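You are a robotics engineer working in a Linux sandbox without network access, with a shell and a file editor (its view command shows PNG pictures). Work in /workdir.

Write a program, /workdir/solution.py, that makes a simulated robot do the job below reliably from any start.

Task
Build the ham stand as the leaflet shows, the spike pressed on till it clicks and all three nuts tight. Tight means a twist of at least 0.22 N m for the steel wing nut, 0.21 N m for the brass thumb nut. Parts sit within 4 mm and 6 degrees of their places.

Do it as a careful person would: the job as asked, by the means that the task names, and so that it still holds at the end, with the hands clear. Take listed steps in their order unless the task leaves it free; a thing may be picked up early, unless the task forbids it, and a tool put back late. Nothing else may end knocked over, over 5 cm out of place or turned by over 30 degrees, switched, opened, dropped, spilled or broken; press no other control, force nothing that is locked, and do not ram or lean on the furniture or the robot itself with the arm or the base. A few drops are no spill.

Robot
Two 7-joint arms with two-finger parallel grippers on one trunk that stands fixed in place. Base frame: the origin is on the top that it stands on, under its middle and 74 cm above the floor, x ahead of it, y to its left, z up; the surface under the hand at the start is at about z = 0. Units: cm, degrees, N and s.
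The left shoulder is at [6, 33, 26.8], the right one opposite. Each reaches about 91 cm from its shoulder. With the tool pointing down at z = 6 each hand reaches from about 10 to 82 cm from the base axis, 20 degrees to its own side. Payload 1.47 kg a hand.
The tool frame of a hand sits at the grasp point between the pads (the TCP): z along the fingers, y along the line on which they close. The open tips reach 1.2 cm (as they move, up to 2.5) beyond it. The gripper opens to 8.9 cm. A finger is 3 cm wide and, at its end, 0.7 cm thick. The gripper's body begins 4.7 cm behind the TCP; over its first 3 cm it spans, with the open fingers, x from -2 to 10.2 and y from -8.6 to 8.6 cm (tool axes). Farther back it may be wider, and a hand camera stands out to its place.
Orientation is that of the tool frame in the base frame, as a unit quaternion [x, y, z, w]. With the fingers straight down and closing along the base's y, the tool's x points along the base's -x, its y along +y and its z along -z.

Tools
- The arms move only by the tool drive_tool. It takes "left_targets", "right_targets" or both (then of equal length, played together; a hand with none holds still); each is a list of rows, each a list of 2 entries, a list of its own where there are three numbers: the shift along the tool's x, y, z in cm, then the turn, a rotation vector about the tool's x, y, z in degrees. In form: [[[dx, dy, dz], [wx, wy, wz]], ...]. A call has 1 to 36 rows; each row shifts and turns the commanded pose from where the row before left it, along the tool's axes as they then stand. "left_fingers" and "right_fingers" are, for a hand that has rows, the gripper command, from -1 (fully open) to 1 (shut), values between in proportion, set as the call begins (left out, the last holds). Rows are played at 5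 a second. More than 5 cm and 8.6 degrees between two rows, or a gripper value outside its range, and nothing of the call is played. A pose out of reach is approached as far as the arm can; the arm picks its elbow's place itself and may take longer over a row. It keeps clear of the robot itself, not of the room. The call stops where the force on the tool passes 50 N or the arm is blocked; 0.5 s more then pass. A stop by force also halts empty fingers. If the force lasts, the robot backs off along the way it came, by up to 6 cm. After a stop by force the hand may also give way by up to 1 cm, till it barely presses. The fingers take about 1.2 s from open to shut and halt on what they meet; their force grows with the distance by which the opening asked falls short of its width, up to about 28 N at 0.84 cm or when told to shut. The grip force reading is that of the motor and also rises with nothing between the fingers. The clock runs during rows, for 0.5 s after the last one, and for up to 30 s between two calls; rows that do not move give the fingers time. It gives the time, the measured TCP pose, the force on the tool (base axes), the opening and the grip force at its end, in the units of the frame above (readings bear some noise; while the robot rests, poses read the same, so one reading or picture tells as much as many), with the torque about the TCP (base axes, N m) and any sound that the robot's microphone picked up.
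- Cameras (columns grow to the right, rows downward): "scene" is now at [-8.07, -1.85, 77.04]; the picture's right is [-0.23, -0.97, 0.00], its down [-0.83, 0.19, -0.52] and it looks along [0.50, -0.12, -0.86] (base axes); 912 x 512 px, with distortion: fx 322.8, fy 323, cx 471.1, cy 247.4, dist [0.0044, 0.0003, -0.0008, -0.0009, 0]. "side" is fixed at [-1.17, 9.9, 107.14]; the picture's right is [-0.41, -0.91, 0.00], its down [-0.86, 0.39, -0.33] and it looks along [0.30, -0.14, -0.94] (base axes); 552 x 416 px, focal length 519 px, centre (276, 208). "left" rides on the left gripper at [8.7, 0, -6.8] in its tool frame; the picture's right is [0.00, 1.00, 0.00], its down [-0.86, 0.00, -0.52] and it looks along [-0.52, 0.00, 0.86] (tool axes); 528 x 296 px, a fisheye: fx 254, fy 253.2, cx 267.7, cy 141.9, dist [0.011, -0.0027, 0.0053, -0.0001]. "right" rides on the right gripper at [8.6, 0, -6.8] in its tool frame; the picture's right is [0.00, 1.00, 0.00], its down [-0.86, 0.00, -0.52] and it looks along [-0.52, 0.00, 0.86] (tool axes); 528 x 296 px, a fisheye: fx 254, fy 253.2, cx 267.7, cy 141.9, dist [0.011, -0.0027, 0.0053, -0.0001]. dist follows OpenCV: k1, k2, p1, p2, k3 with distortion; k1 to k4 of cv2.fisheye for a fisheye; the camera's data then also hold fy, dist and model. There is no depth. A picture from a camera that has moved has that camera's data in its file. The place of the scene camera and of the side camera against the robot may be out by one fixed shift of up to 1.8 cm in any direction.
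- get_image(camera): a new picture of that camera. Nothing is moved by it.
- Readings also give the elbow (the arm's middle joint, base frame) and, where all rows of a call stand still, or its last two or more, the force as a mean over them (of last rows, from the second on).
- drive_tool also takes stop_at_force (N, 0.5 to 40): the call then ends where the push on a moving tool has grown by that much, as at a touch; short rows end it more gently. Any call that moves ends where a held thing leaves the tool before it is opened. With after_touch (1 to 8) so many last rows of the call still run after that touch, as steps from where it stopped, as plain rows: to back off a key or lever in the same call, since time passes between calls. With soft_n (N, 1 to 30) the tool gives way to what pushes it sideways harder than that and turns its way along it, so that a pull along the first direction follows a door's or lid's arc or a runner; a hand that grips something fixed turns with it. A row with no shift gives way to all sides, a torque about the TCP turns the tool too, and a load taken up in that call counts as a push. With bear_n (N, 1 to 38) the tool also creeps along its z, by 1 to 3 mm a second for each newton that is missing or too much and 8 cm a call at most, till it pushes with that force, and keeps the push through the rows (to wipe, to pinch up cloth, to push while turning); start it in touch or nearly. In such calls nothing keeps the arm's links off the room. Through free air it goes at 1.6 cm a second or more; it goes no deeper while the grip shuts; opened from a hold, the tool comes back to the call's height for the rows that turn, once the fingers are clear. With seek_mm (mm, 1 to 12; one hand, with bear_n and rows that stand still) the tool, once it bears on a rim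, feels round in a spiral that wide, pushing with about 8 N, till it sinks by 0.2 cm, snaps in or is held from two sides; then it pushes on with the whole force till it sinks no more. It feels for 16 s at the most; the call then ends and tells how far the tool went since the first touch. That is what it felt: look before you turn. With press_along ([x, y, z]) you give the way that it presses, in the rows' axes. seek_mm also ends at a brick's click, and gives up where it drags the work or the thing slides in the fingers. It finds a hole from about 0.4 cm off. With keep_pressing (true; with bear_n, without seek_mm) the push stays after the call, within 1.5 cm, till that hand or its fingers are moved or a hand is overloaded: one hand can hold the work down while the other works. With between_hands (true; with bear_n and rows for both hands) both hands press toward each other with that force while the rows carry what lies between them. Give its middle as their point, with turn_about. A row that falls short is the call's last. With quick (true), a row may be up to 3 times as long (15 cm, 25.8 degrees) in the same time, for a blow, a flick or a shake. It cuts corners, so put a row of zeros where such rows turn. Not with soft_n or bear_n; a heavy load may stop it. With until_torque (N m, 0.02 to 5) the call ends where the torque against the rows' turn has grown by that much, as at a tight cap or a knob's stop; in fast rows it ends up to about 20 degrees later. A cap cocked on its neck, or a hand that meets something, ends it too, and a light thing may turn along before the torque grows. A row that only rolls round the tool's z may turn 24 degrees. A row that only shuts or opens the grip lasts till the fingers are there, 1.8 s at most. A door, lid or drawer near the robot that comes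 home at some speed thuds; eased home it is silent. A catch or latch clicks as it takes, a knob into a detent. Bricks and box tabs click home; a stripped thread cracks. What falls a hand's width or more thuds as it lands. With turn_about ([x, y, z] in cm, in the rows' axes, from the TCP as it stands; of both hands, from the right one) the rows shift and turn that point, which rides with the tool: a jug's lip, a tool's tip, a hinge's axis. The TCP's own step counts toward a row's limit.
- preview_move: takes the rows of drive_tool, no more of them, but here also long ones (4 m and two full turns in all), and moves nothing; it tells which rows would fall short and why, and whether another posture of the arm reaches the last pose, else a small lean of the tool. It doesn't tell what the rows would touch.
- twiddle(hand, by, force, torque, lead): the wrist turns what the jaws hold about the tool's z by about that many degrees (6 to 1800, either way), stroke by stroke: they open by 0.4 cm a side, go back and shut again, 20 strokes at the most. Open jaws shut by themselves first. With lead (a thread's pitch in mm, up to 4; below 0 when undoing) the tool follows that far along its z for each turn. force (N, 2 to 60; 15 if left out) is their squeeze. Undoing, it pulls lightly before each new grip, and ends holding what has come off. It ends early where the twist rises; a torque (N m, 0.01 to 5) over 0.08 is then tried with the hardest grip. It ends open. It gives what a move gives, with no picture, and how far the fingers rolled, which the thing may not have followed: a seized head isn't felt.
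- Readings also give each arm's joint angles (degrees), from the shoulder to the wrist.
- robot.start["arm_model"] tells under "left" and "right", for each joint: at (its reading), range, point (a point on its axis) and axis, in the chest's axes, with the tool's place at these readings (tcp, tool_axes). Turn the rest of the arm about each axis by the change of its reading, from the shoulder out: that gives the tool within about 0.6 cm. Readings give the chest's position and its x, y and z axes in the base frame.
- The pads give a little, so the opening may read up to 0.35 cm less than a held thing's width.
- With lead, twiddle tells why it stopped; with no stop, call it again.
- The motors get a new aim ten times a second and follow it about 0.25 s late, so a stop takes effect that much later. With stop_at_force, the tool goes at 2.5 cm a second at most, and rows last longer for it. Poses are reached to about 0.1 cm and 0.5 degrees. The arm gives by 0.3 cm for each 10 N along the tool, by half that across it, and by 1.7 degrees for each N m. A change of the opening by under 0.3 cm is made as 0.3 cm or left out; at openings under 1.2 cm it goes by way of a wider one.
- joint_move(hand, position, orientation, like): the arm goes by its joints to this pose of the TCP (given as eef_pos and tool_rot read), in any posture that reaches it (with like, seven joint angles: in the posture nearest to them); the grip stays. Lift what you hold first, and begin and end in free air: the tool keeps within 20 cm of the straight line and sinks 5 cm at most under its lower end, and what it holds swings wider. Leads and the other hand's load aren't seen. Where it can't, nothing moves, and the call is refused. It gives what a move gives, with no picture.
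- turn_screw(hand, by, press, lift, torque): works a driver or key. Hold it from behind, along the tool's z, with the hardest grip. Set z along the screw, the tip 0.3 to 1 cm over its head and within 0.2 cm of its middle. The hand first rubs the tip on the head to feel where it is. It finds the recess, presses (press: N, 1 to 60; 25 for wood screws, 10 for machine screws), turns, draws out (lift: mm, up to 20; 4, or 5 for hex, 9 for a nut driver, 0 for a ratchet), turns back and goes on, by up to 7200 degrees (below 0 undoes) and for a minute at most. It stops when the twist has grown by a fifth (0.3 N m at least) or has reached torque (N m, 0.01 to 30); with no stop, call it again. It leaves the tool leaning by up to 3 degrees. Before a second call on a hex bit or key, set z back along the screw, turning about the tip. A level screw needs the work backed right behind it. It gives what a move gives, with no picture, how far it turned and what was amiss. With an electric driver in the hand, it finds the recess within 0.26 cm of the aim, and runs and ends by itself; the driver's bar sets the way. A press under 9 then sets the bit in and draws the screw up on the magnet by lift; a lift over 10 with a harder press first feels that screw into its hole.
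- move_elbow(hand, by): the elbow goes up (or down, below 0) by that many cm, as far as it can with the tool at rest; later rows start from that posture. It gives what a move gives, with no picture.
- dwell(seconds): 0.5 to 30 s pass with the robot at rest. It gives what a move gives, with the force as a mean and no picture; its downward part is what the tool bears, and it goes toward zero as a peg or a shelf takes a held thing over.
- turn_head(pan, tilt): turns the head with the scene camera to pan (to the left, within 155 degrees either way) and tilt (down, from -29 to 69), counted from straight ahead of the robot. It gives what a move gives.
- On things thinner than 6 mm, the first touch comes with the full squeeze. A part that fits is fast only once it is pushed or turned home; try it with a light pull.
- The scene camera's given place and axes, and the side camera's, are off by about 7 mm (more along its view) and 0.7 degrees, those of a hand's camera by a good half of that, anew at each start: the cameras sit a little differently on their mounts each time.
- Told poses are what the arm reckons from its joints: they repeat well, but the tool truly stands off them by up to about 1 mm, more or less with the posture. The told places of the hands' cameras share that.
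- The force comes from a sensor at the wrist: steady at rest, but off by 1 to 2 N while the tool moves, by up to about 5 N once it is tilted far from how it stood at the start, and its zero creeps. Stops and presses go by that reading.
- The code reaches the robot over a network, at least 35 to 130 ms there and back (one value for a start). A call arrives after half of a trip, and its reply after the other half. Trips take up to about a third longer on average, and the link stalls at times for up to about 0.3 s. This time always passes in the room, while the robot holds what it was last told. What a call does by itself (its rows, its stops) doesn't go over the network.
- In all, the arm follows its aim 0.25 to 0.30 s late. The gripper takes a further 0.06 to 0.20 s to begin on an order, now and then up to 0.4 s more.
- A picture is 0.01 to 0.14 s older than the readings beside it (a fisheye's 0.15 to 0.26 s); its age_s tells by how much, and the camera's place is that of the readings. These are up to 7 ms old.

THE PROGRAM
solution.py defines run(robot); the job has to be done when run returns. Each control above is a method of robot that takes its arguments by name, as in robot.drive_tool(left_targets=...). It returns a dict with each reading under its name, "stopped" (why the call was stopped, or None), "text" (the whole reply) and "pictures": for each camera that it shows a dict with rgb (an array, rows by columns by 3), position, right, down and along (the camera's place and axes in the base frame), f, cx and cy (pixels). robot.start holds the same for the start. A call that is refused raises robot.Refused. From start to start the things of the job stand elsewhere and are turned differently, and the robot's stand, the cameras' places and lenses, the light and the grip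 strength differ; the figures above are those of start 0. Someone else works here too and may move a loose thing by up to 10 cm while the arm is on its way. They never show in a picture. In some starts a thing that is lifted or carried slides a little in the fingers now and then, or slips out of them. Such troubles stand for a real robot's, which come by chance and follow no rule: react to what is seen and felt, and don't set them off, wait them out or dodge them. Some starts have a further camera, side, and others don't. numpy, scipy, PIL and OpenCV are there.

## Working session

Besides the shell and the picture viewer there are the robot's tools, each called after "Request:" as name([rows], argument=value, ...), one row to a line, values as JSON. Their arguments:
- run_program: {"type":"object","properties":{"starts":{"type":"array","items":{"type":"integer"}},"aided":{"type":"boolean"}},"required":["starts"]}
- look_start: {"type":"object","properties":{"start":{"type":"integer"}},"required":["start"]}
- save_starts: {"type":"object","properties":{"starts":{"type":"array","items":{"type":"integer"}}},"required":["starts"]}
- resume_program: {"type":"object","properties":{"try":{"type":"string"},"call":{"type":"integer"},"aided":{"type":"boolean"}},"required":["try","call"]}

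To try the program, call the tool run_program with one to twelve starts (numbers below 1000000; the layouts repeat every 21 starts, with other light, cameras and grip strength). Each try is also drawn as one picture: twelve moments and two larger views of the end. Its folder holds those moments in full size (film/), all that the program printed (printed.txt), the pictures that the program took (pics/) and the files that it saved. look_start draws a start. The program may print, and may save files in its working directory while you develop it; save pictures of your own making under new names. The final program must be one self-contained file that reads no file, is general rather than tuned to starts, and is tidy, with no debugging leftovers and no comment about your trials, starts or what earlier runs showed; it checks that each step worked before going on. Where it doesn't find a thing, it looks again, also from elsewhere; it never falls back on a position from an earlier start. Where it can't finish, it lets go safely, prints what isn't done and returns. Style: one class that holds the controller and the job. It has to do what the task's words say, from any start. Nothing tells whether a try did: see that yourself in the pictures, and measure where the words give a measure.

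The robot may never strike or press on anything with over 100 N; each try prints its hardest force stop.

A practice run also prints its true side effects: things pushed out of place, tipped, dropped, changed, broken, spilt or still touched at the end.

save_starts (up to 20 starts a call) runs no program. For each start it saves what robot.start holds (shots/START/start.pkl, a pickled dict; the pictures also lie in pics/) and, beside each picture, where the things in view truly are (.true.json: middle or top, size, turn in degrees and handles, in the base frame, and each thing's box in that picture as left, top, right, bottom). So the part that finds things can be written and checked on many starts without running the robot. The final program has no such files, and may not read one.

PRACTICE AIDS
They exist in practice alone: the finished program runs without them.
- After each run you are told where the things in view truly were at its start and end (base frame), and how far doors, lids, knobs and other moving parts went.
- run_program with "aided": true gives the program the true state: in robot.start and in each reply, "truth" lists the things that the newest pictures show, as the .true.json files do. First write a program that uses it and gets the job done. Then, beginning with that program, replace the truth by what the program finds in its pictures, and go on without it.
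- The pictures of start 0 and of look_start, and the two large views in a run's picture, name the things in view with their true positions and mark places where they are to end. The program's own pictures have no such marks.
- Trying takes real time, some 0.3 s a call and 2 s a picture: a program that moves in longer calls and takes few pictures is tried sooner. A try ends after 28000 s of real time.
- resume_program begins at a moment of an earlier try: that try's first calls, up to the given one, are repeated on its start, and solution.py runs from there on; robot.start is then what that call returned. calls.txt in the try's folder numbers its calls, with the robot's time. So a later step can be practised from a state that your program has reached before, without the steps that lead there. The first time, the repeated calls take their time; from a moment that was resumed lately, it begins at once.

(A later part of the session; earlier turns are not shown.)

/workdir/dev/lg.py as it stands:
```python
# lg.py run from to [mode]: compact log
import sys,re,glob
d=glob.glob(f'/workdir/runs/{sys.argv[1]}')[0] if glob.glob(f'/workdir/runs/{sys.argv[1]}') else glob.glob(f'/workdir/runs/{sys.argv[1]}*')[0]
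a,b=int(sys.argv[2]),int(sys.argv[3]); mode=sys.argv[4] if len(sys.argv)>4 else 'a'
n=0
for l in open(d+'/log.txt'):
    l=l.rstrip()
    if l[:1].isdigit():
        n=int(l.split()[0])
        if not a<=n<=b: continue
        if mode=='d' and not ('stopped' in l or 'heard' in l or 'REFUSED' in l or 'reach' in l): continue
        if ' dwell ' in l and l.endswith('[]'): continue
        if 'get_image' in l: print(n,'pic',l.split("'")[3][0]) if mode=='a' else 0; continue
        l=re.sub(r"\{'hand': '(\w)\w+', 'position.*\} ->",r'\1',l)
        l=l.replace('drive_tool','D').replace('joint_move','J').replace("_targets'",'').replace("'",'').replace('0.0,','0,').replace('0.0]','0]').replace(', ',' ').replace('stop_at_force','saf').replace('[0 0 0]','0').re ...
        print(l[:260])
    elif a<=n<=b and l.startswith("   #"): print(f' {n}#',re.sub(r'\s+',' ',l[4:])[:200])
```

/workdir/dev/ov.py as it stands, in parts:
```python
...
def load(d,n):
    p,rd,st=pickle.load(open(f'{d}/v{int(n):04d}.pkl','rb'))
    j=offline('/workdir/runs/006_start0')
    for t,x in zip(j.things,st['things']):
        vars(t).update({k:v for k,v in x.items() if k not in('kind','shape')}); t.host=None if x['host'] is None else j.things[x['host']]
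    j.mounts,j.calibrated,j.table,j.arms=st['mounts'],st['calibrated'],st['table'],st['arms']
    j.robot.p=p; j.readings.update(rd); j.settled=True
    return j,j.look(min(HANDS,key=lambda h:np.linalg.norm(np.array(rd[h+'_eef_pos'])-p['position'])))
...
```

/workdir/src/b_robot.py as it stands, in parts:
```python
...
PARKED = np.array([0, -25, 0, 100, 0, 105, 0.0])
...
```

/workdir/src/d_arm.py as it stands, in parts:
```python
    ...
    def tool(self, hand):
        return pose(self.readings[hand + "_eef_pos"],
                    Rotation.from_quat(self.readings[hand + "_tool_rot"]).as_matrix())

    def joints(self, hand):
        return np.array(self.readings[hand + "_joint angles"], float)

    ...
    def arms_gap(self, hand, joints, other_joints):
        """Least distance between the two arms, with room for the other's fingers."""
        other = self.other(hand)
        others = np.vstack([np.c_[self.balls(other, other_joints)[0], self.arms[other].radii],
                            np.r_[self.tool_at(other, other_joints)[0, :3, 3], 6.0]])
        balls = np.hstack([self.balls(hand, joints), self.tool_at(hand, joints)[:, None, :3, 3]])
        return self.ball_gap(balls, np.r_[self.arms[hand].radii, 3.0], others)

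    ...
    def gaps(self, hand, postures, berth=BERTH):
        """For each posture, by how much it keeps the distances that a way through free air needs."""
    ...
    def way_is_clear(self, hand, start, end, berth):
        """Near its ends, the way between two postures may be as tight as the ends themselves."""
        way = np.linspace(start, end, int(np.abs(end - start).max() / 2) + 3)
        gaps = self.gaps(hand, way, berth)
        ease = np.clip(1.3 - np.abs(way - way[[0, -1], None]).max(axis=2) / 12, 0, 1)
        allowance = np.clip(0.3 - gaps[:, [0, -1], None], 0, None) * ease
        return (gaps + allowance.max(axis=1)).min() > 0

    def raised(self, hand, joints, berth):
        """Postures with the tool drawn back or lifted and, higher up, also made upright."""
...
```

View /workdir/tmp/d.png

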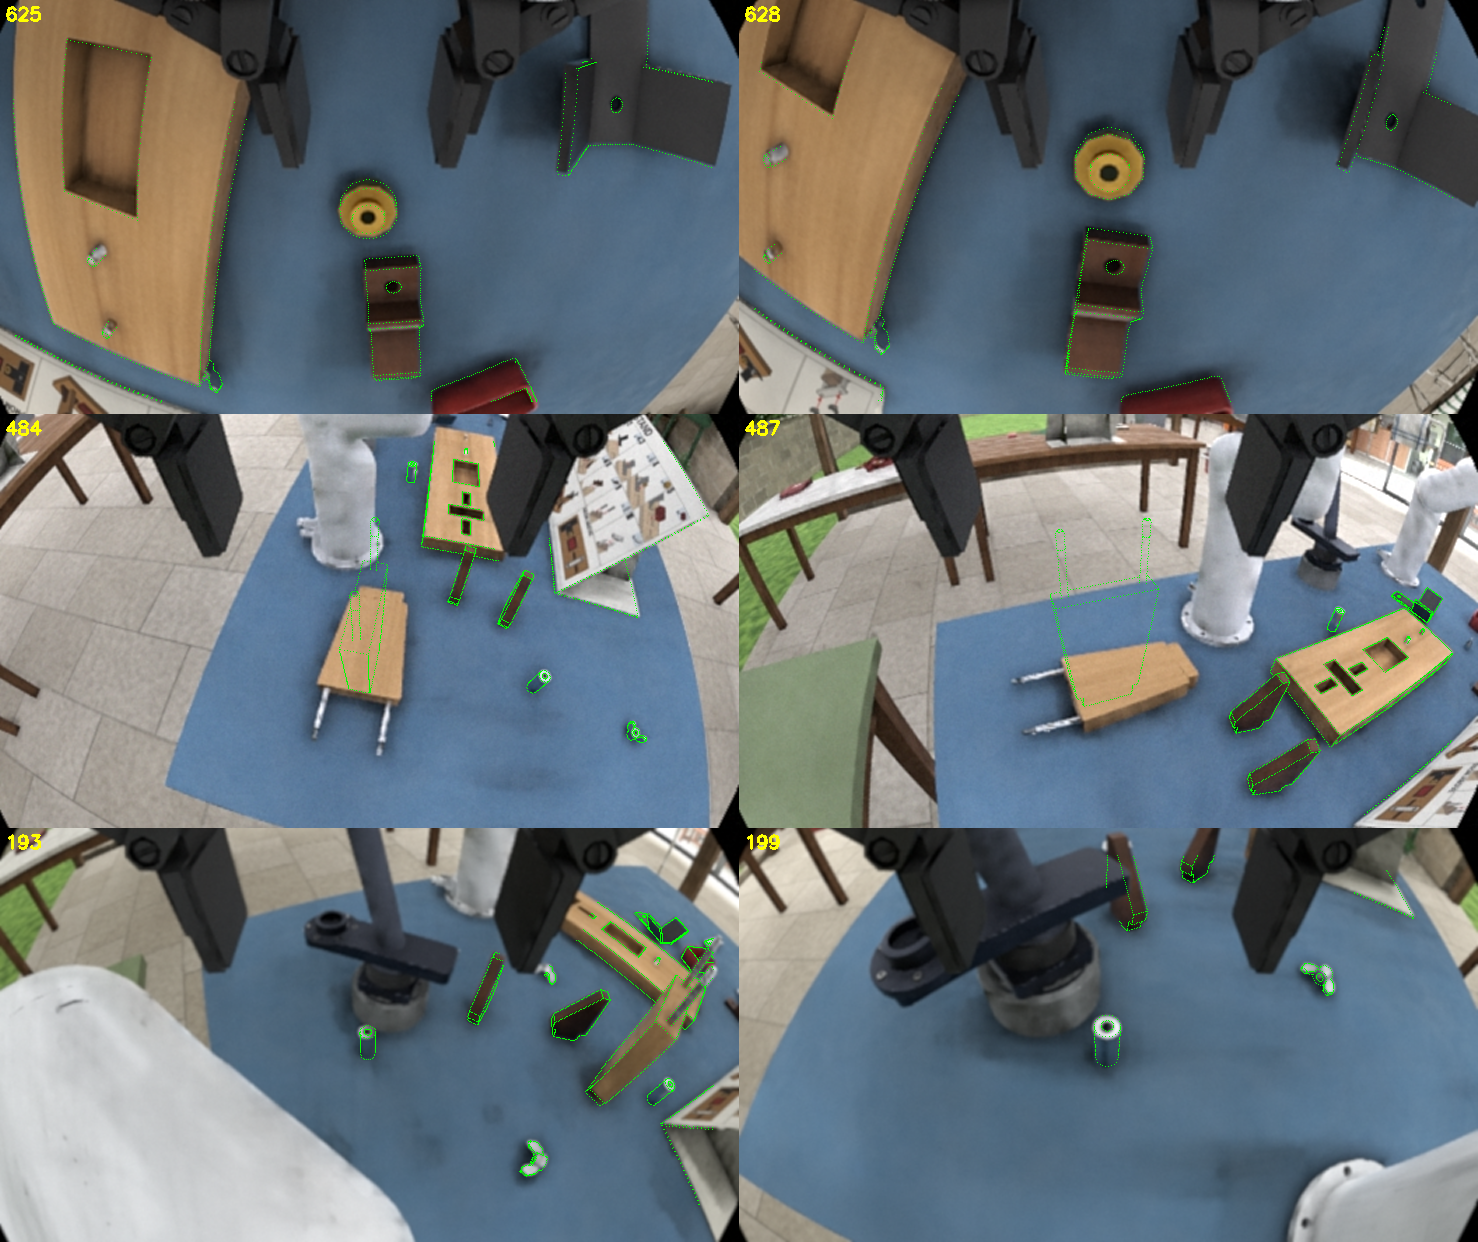

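```bash
cd /workdir/dev; cat > t38.py <<'E'
from ov import *
j,v=load('/workdir/runs/029_start8',199); hand='right'
goal=np.array([73.19,15.18,0,121.6,0.05,41.86,-4.13]); s=j.joints(hand); print(s,j.joints('left'),j.tool('left')[:3,3])
print(j.gaps(hand,np.array([s,goal]),.75).T)
for name,q in (('start',s),('goal',goal)):
    R=j.raised(hand,q,.75); print(name,len(R),[j.way_is_clear(hand,q,r,.75) for r in R[1:]])
    hi=np.r_[q[0]+q[2],PARKED[1:6],q[6]]; print(hi,j.gaps(hand,hi[None],.75).T,j.way_is_clear(hand,q,hi,.75))
print(j.arms_gap(hand,np.linspace(s,goal,12),j.joints('left')))
E
python3 t38.py; python3 lg.py 029_start8 199 203 | cut -c1-150;  grep -h -c NOROUTE ../runs/02[89]*/log.txt | tr '\n' ' '
```

```text
[ 110.6  -51.1    0.2  164.8    1.1   66.9 -123.1] [ 50.7  10.3 -95.8  95.1   0.4  94.9  -0.6] [37.6  62.31 35.74]
[[ 1.5  27.97 21.05  3.25 15.88]
 [ 7.5  11.07  6.82  3.25  7.57]]
start 17 [np.True_, np.True_, np.True_, np.True_, np.False_, np.True_, np.True_, np.True_, np.True_, np.True_, np.True_, np.True_, np.True_, np.False_, np.True_, np.True_]
[ 110.8  -25.     0.   100.     0.   105.  -123.1] [[-4.55 25.25 21.05  3.25 45.3 ]] False
goal 21 [np.True_, np.True_, np.True_, np.True_, np.True_, np.True_, np.True_, np.True_, np.True_, np.True_, np.True_, np.True_, np.True_, np.True_, np.True_, np.True_, np.True_, np.True_, np.True_, np.True_]
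[ 73.19 -25.     0.   100.     0.   105.    -4.13] [[ 7.5  18.66 21.05  3.25 45.3 ]] True
[28.47 26.52 23.73 20.69 17.86 15.43 11.57  7.11  5.04  6.05  7.46 11.57]
199 pic r
 199#  found spacer 0.74 [ 0.28 -8.74 2.2 ] [-0. -0. 1.] -0.0
 199#  plan wing nut right False 4.7 4.18 [18. 18.8 0.86] 90.0
200 t=330.1 D {right: 1x[0 0] right_fingers: -0.30033745781777266} -> [-2.21 -12.27 17.83] [0.6 0.2 -0.2] [-0.02 0.08 -0.01] 5.8 []
201 t=332.4 J l [36.77 61.68 39.9] [-0.3 0.2 -0.9] [-0.03 -0.01 0.01] 8.88 []
 201#  NOROUTE right [73.18975552626779, 15.183992467509569, 0.0, 121.61140940466237, 0.05141815780160641, 41.85766193511725, -4.131514031025574]
 201#  SETBACK the right arm finds no clear way
 201#  plan wing nut right False 6.2 4.18 [22.84 20.84 0.97] 95.0
202 t=344.2 D {right: 1x[0 0] right_fingers: -0.30033745781777266} -> [-2.21 -12.27 17.83] [0.6 0.3 -0.4] [-0.04 0.09 -0.01] 5.8 []
203 t=345.2 J l [36.8 61.73 39.9] [-0.7 0.3 -0.6] [-0.05 -0.07 0.01] 8.88 []
 203#  NOROUTE right [73.68362405161093, 7.193211071009728, 0.0, 142.42264566479807, 7.898791746083475, 9.158844893313926, -11.173278939869988]
 203#  SETBACK the right arm finds no clear way
 203#  plan wing nut left False 7.1 4.18 [23.2 20. 0.86] 90.0
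0 0 0 0 0 1 3 0 0 0 0 0 0 0 9 
```

```bash
cd /workdir/dev; python3 lg.py 029_start17 215 372 d | grep -v preview | cut -c1-150 | head -30; python3 lg.py 029_start12 100 200 d | grep -v preview | cut -c1-150 | head -24
```

```text
216 t=386.9 J l [53.25 13.24 9.85] [-0.4 4.1 -0.2] [-0.12 -0.09 0.18] 0.83 [stopped (left hand): the held thing left the tool]
 216#  DROP wing nut [52.85 13.49 6.94]
 216#  SETBACK the wing nut has left the fingers
 231#  found wing nut 0.66 [56.03 22.22 1.2 ] [0. 0. 1.] 0.0
 231#  drag left [ 2.31 -0.96 0. ] [[ 0. 0.5 -0.87]
235 t=428.3 D {left: 18x[[0 0 0.39] [0 0 0]] saf: 4} -> [56.07 20.84 3.56] [1.9 -0.3 0] [0 0.19 0.09] 0.0 [stopped in row 18 (left hand): the force on
 236#  dragged [ 2.26 -1.09 -0.73] [-2.4 1.1 6.1]
 251#  found wing nut 0.55 [56.43 22.75 1.2 ] [0. 0. 1.] 0.0
 297#  found wing nut 0.71 [56.46 22.76 1.2 ] [-0. 0. 1.] -0.0
 297#  SETBACK the wing nut is out of every hand's way
 310#  found wing nut 0.60 [56.47 22.78 1.2 ] [0. 0. 1.] 0.0
 353#  found wing nut 0.60 [56.45 22.75 1.2 ] [-0. -0. 1.] 0.0
 361#  confirm wing nut 0.84 [0.89 1. ] [ 0.06 0.15 -0.02] [-0.45 0.03 0.01]
 364#  confirm wing nut 0.88 [0.89 1. ] [ 0.03 -0.03 -0.03] [-0.2 -0.02 0.02]
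 366#  gripped 4.21 4.18 27.8 [0.1 0.1 0.6]
 369#  held wing nut 0.89 [ 0.01 0.04 -0. ] [ 0.17 -0.08 -0.03]
 106#  found wing nut 0.69 [ 38.23 -11.8 0.79] [ 0.85 -0. -0.52] 0.0
 106#  plan wing nut left False 4.7 4.18 [ 40.8 -12. 0.86] 90.0
 114#  confirm wing nut 0.94 [0.95 1. ] [-0.1 0.13 0.01] [-0.24 -0. -0.15]
 117#  confirm wing nut 0.82 [0.76 1. ] [ 0.02 -0.02 -0. ] [0.6 0.04 0.38]
 119#  gripped 4.21 4.18 27.0 [-0.2 -0.1 0.5]
 122#  held wing nut 0.70 [-0.01 0.06 0.01] [-0.04 -0.09 0. ]
 127#  held wing nut 0.69 [-0.05 -0.02 -0.05] [0.08 0.04 0.01]
129 t=209.4 D {left: 23x[[-0.05 0 0.08] 0] saf: 2} -> [42.06 -12.04 3.08] [-0.4 -0.2 0.5] [0.01 0.02 0.03] 4.21 [stopped in row 10 (left hand): the fo
 129#  set down 0.03203617328876818
 133#  confirm wing nut 0.81 [0.95 1. ] [ 0.03 0.4 -0.02] [ -0.34 -0.02 -19. ]
 133#  plan wing nut left False 11.0 2.33 [ 42. -13.2 0.86] 90.0
 139#  confirm wing nut 0.68 [0.94 1. ] [ 0.08 -0.01 -0.03] [-1.13 -0.24 -0.06]
 142#  confirm wing nut 0.67 [0.93 1. ] [-0.03 -0.1 0.02] [0.3 0.07 0.02]
 144#  gripped 2.32 2.33 28.5 [-0.2 -0.2 0.6]
 147#  held wing nut 0.44 [-0.08 -0.04 -0.04] [ 0.05 0.03 -0.27]
 151#  held wing nut 0.65 [ 0.03 0.02 -0.14] [ 0.06 0.02 -5.79]
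153 t=245.5 D {left: 23x[[0.01 0 0.1] 0] saf: 2} -> [42.19 -12.04 2.95] [0.2 -0.2 0.7] [-0.01 0 0.01] 2.32 [stopped in row 9 (left hand): the force on
 153#  set down 0.11255147667869714
 157#  confirm wing nut 0.70 [0.93 1. ] [0.29 0.02 0.01] [ 0.94 -0.04 19.03]
 157#  plan wing nut left False 10.8 2.33 [ 42. -10.8 0.86] 90.0
 162#  confirm wing nut 0.75 [0.8 1. ] [-0.16 0.02 -0.01] [ 0.73 -0.29 18.99]
 162#  SETBACK the wing nut lies otherwise than it seemed
 163#  drag left [2.5 0. 0. ] [[ 0. 0. -1. ]
 169#  dragged [ 2.49 -0.01 -0.11] [-0.9 -0.5 3.2]
```

```bash
cd /workdir; ls; wc -l src/*; cat dev/mk.sh; cat src/a_geom.py src/b_robot.py
```

```text
dev
pics
runs
shots
solution.py
src
start0
tmp
   215 src/a_geom.py
    87 src/b_robot.py
    64 src/c2_pictures.py
    24 src/c3_head.py
   218 src/c_parts.py
   396 src/d_arm.py
   330 src/e_vision.py
   241 src/f_plan.py
   274 src/g_track.py
   362 src/h_job.py
     4 src/i_main.py
  2215 total
cd /workdir; F="src/a_geom.py src/b_robot.py src/c_parts.py src/c2_pictures.py src/c3_head.py src/d_arm.py src/e_vision.py src/f_plan.py src/g_track.py src/h_job.py"
if [ -n "$1" ]; then cat $F dev/devbase.py dev/$1 > solution.py; else cat $F src/i_main.py | grep -v '# DBG$' > solution.py; fi
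python3 -c "import ast;ast.parse(open('solution.py').read())"; python3 -m pyflakes solution.py 2>/dev/null | head
"""Builds the ham stand with two arms. Lengths are in cm, angles in degrees, forces in N."""
from contextlib import contextmanager, suppress
from types import SimpleNamespace as Record

import cv2
import numpy as np
from scipy.sparse.csgraph import dijkstra
from scipy.spatial import ConvexHull
from scipy.spatial.transform import Rotation

X, Y, Z = np.eye(3)


@contextmanager
def supposed(record, **values):
    """Gives a record other values for a while."""
    kept = {name: getattr(record, name) for name in values}
    vars(record).update(values)
    try:
        yield
    finally:
        vars(record).update(kept)


def unit(vectors):
    vectors = np.asarray(vectors, float)
    return vectors / (np.linalg.norm(vectors, axis=-1, keepdims=True) + 1e-12)


def pose(at=(0, 0, 0), axes=None):
    matrix = np.eye(4)
    matrix[:3, 3] = at
    if axes is not None:
        matrix[:3, :3] = axes
    return matrix


def shift(x=0.0, y=0.0, z=0.0):
    return pose((x, y, z))


def turn(axis, degrees):
    return pose(axes=Rotation.from_rotvec(unit(axis) * degrees, degrees=True).as_matrix())


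def inverse(matrix):
    return np.linalg.inv(matrix)


def upended(up):
    """The turn that points this direction of a frame straight up."""
    axis = np.cross(up, Z)
    return turn(axis if axis.any() else Y, tilt(unit(up)))


def tilt(directions):
    """The angle between each unit vector and straight up."""
    return np.degrees(np.arccos(np.clip(directions[..., 2], -1, 1)))


def carry(matrix, points):
    """Points of a frame, expressed in the frame that the pose (or each of many) is given in."""
    return points @ np.swapaxes(matrix[..., :3, :3], -1, -2) + matrix[..., None, :3, 3]


def turn_between(first, second):
    """Rotation vector from one pose to another, in the first one's axes."""
    return Rotation.from_matrix(first[:3, :3].T @ second[:3, :3]).as_rotvec(degrees=True)


def gap_between(first, second):
    """Distance and angle between two poses."""
    return (np.linalg.norm(first[:3, 3] - second[:3, 3]),
            np.linalg.norm(turn_between(first, second)))


def alike(poses, other):
    """Which poses lie near another one and are headed much the same way."""
    return ((np.linalg.norm((poses - other)[:, :3, 3], axis=1) < 14)
            & (poses[:, :3, 0] @ other[:3, 0] > 0.6))


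def nudged(matrix, step):
    """Poses shifted by step[:3] and turned about their own origins by step[3:] (radians)."""
    moved = matrix.copy()
    moved[..., :3, :3] = Rotation.from_rotvec(step[..., 3:]).as_matrix() @ matrix[..., :3, :3]
    moved[..., :3, 3] += step[..., :3]
    return moved


def solid(corners, odd=False):
    """A convex body with its faces and edges; an odd one is not of its thing's main colour."""
    corners = np.array(corners, float).reshape(-1, 3)
    hull = ConvexHull(corners)
    edges = []
    for face, others in enumerate(hull.neighbors):
        for k, other in enumerate(others):
            first, second = hull.equations[face, :3], hull.equations[other, :3]
            if other > face and first @ second < 0.9999:
                start, end = corners[np.delete(hull.simplices[face], k)]
                edges.append((start, end, first, second))
    return Record(corners=corners[hull.vertices], edges=edges, odd=odd,
                  triangles=corners[hull.simplices], normals=hull.equations[:, :3],
                  planes=np.unique(hull.equations.round(5), axis=0))


def box(xs, ys, zs, odd=False):
    return solid([(x, y, z) for x in xs for y in ys for z in zs], odd)


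def slab(outline, axis, ends, odd=False):
    """A flat outline, drawn out along the axis with this index."""
    return solid([np.insert(np.array(point, float), axis, end)
                  for point in outline for end in ends], odd)


def circle(radius, z, x=0.0, y=0.0, sides=24):
    angles = np.arange(sides) * 2 * np.pi / sides
    return np.c_[x + radius * np.cos(angles), y + radius * np.sin(angles), np.full(sides, z)]


def lathe(profile, odd=False, x=0.0, y=0.0, sides=24):
    return solid([circle(radius, z, x, y, sides) for radius, z in profile], odd)


def rectangle(x, length, width, z, bevel=0.0):
    a, b = length / 2, width / 2
    quarter = [(a - bevel + bevel * np.cos(t), b - bevel + bevel * np.sin(t))
               for t in np.linspace(0, np.pi / 2, 5 if bevel else 1)]
    half = quarter + [(-u, v) for u, v in quarter[::-1]]
    return np.array([(x + u, v, z) for u, v in half + [(-u, -v) for u, v in half]])


def depth_in(body, points):
    """How deep points lie in a convex body; negative outside, and then at most their distance."""
    return -(points @ body.planes[:, :3].T + body.planes[:, 3]).max(axis=-1)


def overlap(model, at, thing):
    """What share of a model at this pose would lie inside a thing."""
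    points = carry(inverse(thing.pose) @ at, model.skin - 0.2 * model.facing)
    return np.mean(np.max([depth_in(body, points) for body in thing.shape.solids], axis=0) > 0)


def free_shares(model, eye, points, margin):
    """How much of the way from an eye to each point lies before the model, grown by a margin."""
    rays = points - eye
    nearest = np.clip(rays @ (model.middle - eye) / (rays ** 2).sum(axis=1), 0, 1)
    near = np.flatnonzero(np.linalg.norm(eye + nearest[:, None] * rays - model.middle, axis=1)
                          < model.radius + 2 * abs(margin))
    shares = np.ones(len(points))
    for body in model.solids if len(near) else ():
        outside = body.planes[:, :3] @ eye + body.planes[:, 3] - margin
        closing = -rays[near] @ body.planes[:, :3].T + 1e-12
        crossing = outside / closing
        enters = np.where(closing > 0, crossing, 0).max(axis=1, initial=0)
        leaves = np.where(closing < 0, crossing, 1).min(axis=1, initial=1)
        shares[near] = np.minimum(shares[near], np.where(enters < leaves, enters, 1))
    return shares


def shadowed(model, eye, points, margin):
    """Which points the model hides from an eye; all in the model's frame."""
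    return free_shares(model, eye, points, margin) < 1


def edge_points(solids, rims, spacing):
    """Rows of point, direction, the two faces' normals and sharpness, along all open edges."""
    lines = [(*edge, body) for body in solids for edge in body.edges]
    for points, normal in rims:
        lines += [(a, b, normal, normal, None) for a, b in zip(points, np.roll(points, 1, axis=0))]
    rows = []
    for start, end, first, second, body in lines:
        count = max(1, round(np.linalg.norm(end - start) / spacing))
        points = start + np.outer((np.arange(count) + 0.5) / count, end - start)
        keep = np.ones(count, bool)
        for face, other in ((first, second), (second, first)) if body else ():
            beyond = points + 0.04 * unit(other - face * (face @ other)) - 0.02 * face
            for neighbour in solids:
                if neighbour is not body:
                    keep &= depth_in(neighbour, beyond) < 0
        sharp = body is None or first @ second < 0.8
        rows += [np.r_[point, unit(end - start), first, second, sharp] for point in points[keep]]
    return np.array(rows)


def skin_points(solids, count=260):
    """Points spread over the faces of the bodies that have the thing's own colour, and normals."""
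    own = [body for body in solids if not body.odd]
    triangles = np.vstack([body.triangles for body in own])
    normals = np.vstack([body.normals for body in own])
    sides = triangles[:, 1:] - triangles[:, :1]
    areas = np.cumsum(np.linalg.norm(np.cross(sides[:, 0], sides[:, 1]), axis=1))
    chosen = np.searchsorted(areas, (np.arange(count) + 0.5) / count * areas[-1])
    shares = np.arange(count)[:, None] * (0.7549, 0.5698) % 1
    shares = np.where(shares.sum(axis=1, keepdims=True) > 1, 1 - shares, shares)
    return triangles[chosen, 0] + (shares[..., None] * sides[chosen]).sum(axis=1), normals[chosen]


def shape(solids, rims=(), spacing=0.2, blunt=False):
    """A thing's model: convex bodies, and points on their faces, edges and the rims of holes.

    A rim is a closed line and the normal of the face that it lies in. Blunt edges show only where
    they hide something.
    """
    rows = edge_points(solids, rims, spacing)
    skin, facing = skin_points(solids)
    corners = np.vstack([body.corners for body in solids])
    middle = (corners.min(axis=0) + corners.max(axis=0)) / 2
    _, sparse = np.unique(np.floor(rows[:, :3] / 0.6), axis=0, return_index=True)
    radius = np.linalg.norm(corners - middle, axis=1).max()
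    odd = Record(solids=[body for body in solids if body.odd], middle=middle, radius=radius)
    return Record(solids=solids, corners=corners, middle=middle, radius=radius, odd=odd, skin=skin,
                  facing=facing, points=rows[:, :3], tangents=rows[:, 3:6], probes=rows[sparse, :3],
                  normals=rows[:, 6:12].reshape(-1, 2, 3), sharp=rows[:, 12] > blunt)
HANDS = ("left", "right")
DOWN = turn(Y, 180)
OPEN = 8.89
STILL = [[0, 0, 0], [0, 0, 0]]
EYE = np.array([8.65, 0.0, -6.8])
EYE_TILT = 31.0
PARKED = np.array([0, -25, 0, 100, 0, 105, 0.0])
SWIVELS = ((0, 0), (30, 0), (-30, 0), (60, 0), (-60, 0), (45, 1), (-45, 1), (70, 1), (-70, 1))
FINEST_TURN = 0.45
BERTH = 3.0
GUARD = 0.95
GAPE = 1.6
SWEEP = 5.0
HOVER = 7.0
LIFT = 5.0
DRAG = 2.5
MOUNT_SPREAD = (0.6, 0.6, 0.6, 0.012, 0.012, 0.012)
ANYHOW = (1, 1, 1, 12, 12, 12)
RESTING = (2, 2, 0.05, 0.2, 0.2, 20)
STANDING = (0.5, 0.5, 0.05, 0.1, 0.1, 1)
MORTISED = (0.1, 0.1, 0.04, 0.12, 0.12, 0.3)
SEATED = (0.1, 0.1, 0.2, 1, 1.5, 1)
PERCHED = (0.1, 0.1, 0.2, 2, 2, 5)
HELD = (0.06, 0.04, 0.05, 0.3, 0.4, 0.3)
SLID = (0.02, 0.04, 0.3, 0.3, 0.5, 0.3)
TWIST = 0.3
RETRIES = ((0, 0), (0, 0), (0.16, 0), (-0.16, 0), (0, 0.13), (0, -0.13), (0.32, 0), (-0.32, 0))
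TABLE_AREA = ((-15, -105), (100, 105))

# Balls (link, x, y, z, radius) round the right arm as it points straight up, from its shoulder.
ARM_BALLS = np.array([
    (0, 0, 0, -24, 6.3), (0, -7, 0, -24, 3.5), (0, 0, 0, -17, 5.0), (1, 0, 0, -11, 5.0),
    (1, 0, 0, -5.5, 5.0), (1, 0, 0, 0, 5.4), (2, 0, 7.5, 0, 5.0), (2, 0, 7.5, 6, 5.0),
    (2, 0, 6, 11, 5.2), (2, 0, 1, 11, 5.4), (2, 0, 0, 17, 5.0), (3, 1, 0, 22, 5.0),
    (3, 5.25, 0, 29.3, 5.4), (4, 5.25, -6.5, 29.3, 4.8), (4, 1.5, -6.5, 34, 4.8),
    (4, -2.5, -4.5, 39, 4.8), (4, -2.5, 0, 40, 4.8), (4, -2.5, 0, 46, 4.6),
    (5, -2.5, -1, 51, 4.6), (5, -2.5, -5.5, 55, 4.0), (5, -2.5, -7, 59.5, 3.6),
    (5, -2.5, -6.5, 63.6, 4.0), (6, -2.5, 0, 63.6, 4.6), (6, -8.5, 0, 64.5, 5.0),
    (6, -10.1, 0, 70, 4.4)])
# Balls (x, y, z, radius) round the gripper in the tool frame, and round the trunk.
HAND_BALLS = np.array([
    (0, 0, -14.5, 4.6), (0, 2, -10.5, 3.9), (0, -2, -10.5, 3.9), (0, 2.6, -6.5, 3.3),
    (0, -2.6, -6.5, 3.3), (-4.2, 0, -10.2, 3.0), (5.5, 0, -11, 1.6), (9.5, 0, -8.5, 2.4)])
TRUNK_BALLS = np.array([(0, 0, 2, 5.6), (1.5, 0, 6.5, 5.2), (-5, 0, 9, 5.0)]
                       + [(-2 - z / 10, 0, z, 3.6) for z in range(11, 80, 4)])


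def viewpoint(target, heading, lean, distance):
    """The tool's pose whose camera looks at a target from so far off, leaning to this heading."""
    return (pose(target) @ turn(Z, heading) @ turn(Y, lean) @ shift(z=distance)
            @ turn(Z, 180) @ turn(Y, EYE_TILT) @ DOWN @ pose(-EYE))


def fingertip(width):
    """How far the tips reach beyond the TCP: the fingers swing on links."""
    return np.sqrt(5.5 ** 2 - (width / 2 - 0.9) ** 2) - 3.0


def gaping(width):
    """The opening with which the fingers come to grip this width; none if they stay shut."""
    return min(width + GAPE, OPEN) if width else 0


def finger_bodies(width):
    tip, inner = fingertip(width), width / 2
    bodies = [solid([(a * x, b * y, z) for x, y, z in ((2.9, 5.1, -4.7), (3.9, 4.7, -15.5))
                     for a in (1, -1) for b in (1, -1)])]
    for side in (1, -1):
        knuckle = [(1.6, inner + 0.1, tip - 4.1), (1.6, inner + 1.6, tip - 3.9),
                   (0.9, 5.1 + 0.4 * width, tip - 6.0), (0.9, 5.1 + 0.4 * width, tip - 8.0),
                   (1.6, inner * 0.6 + 0.4, -4.9)]
        bodies += [box((-1.55, 1.55), (side * inner, side * (inner + 0.7)), (tip - 4.1, tip)),
                   box((-1.3, 1.3), (side * (inner + 0.7), side * (inner + 1.35)),
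                       (tip - 4.1, tip - 1.25)),
                   solid([(s * x, side * y, z) for x, y, z in knuckle for s in (1, -1)])]
    return bodies


def fingers(width):
    return shape(finger_bodies(width), spacing=0.7)


def gripper(width):
    camera = [(7.7, -7.9), (10.2, -6.5), (11.5, -8.7), (9.0, -10.2)]
    stalk = [(3.5, -11.6), (8.2, -8.7), (8.8, -9.8), (3.5, -13.0)]
    return shape(finger_bodies(width) + [box((-6.1, -3), (-2.1, 2.1), (-12, -8.3)),
                 slab(camera, 1, (-1.6, 1.6)), slab(stalk, 1, (-0.6, 0.6))], spacing=0.7)
```

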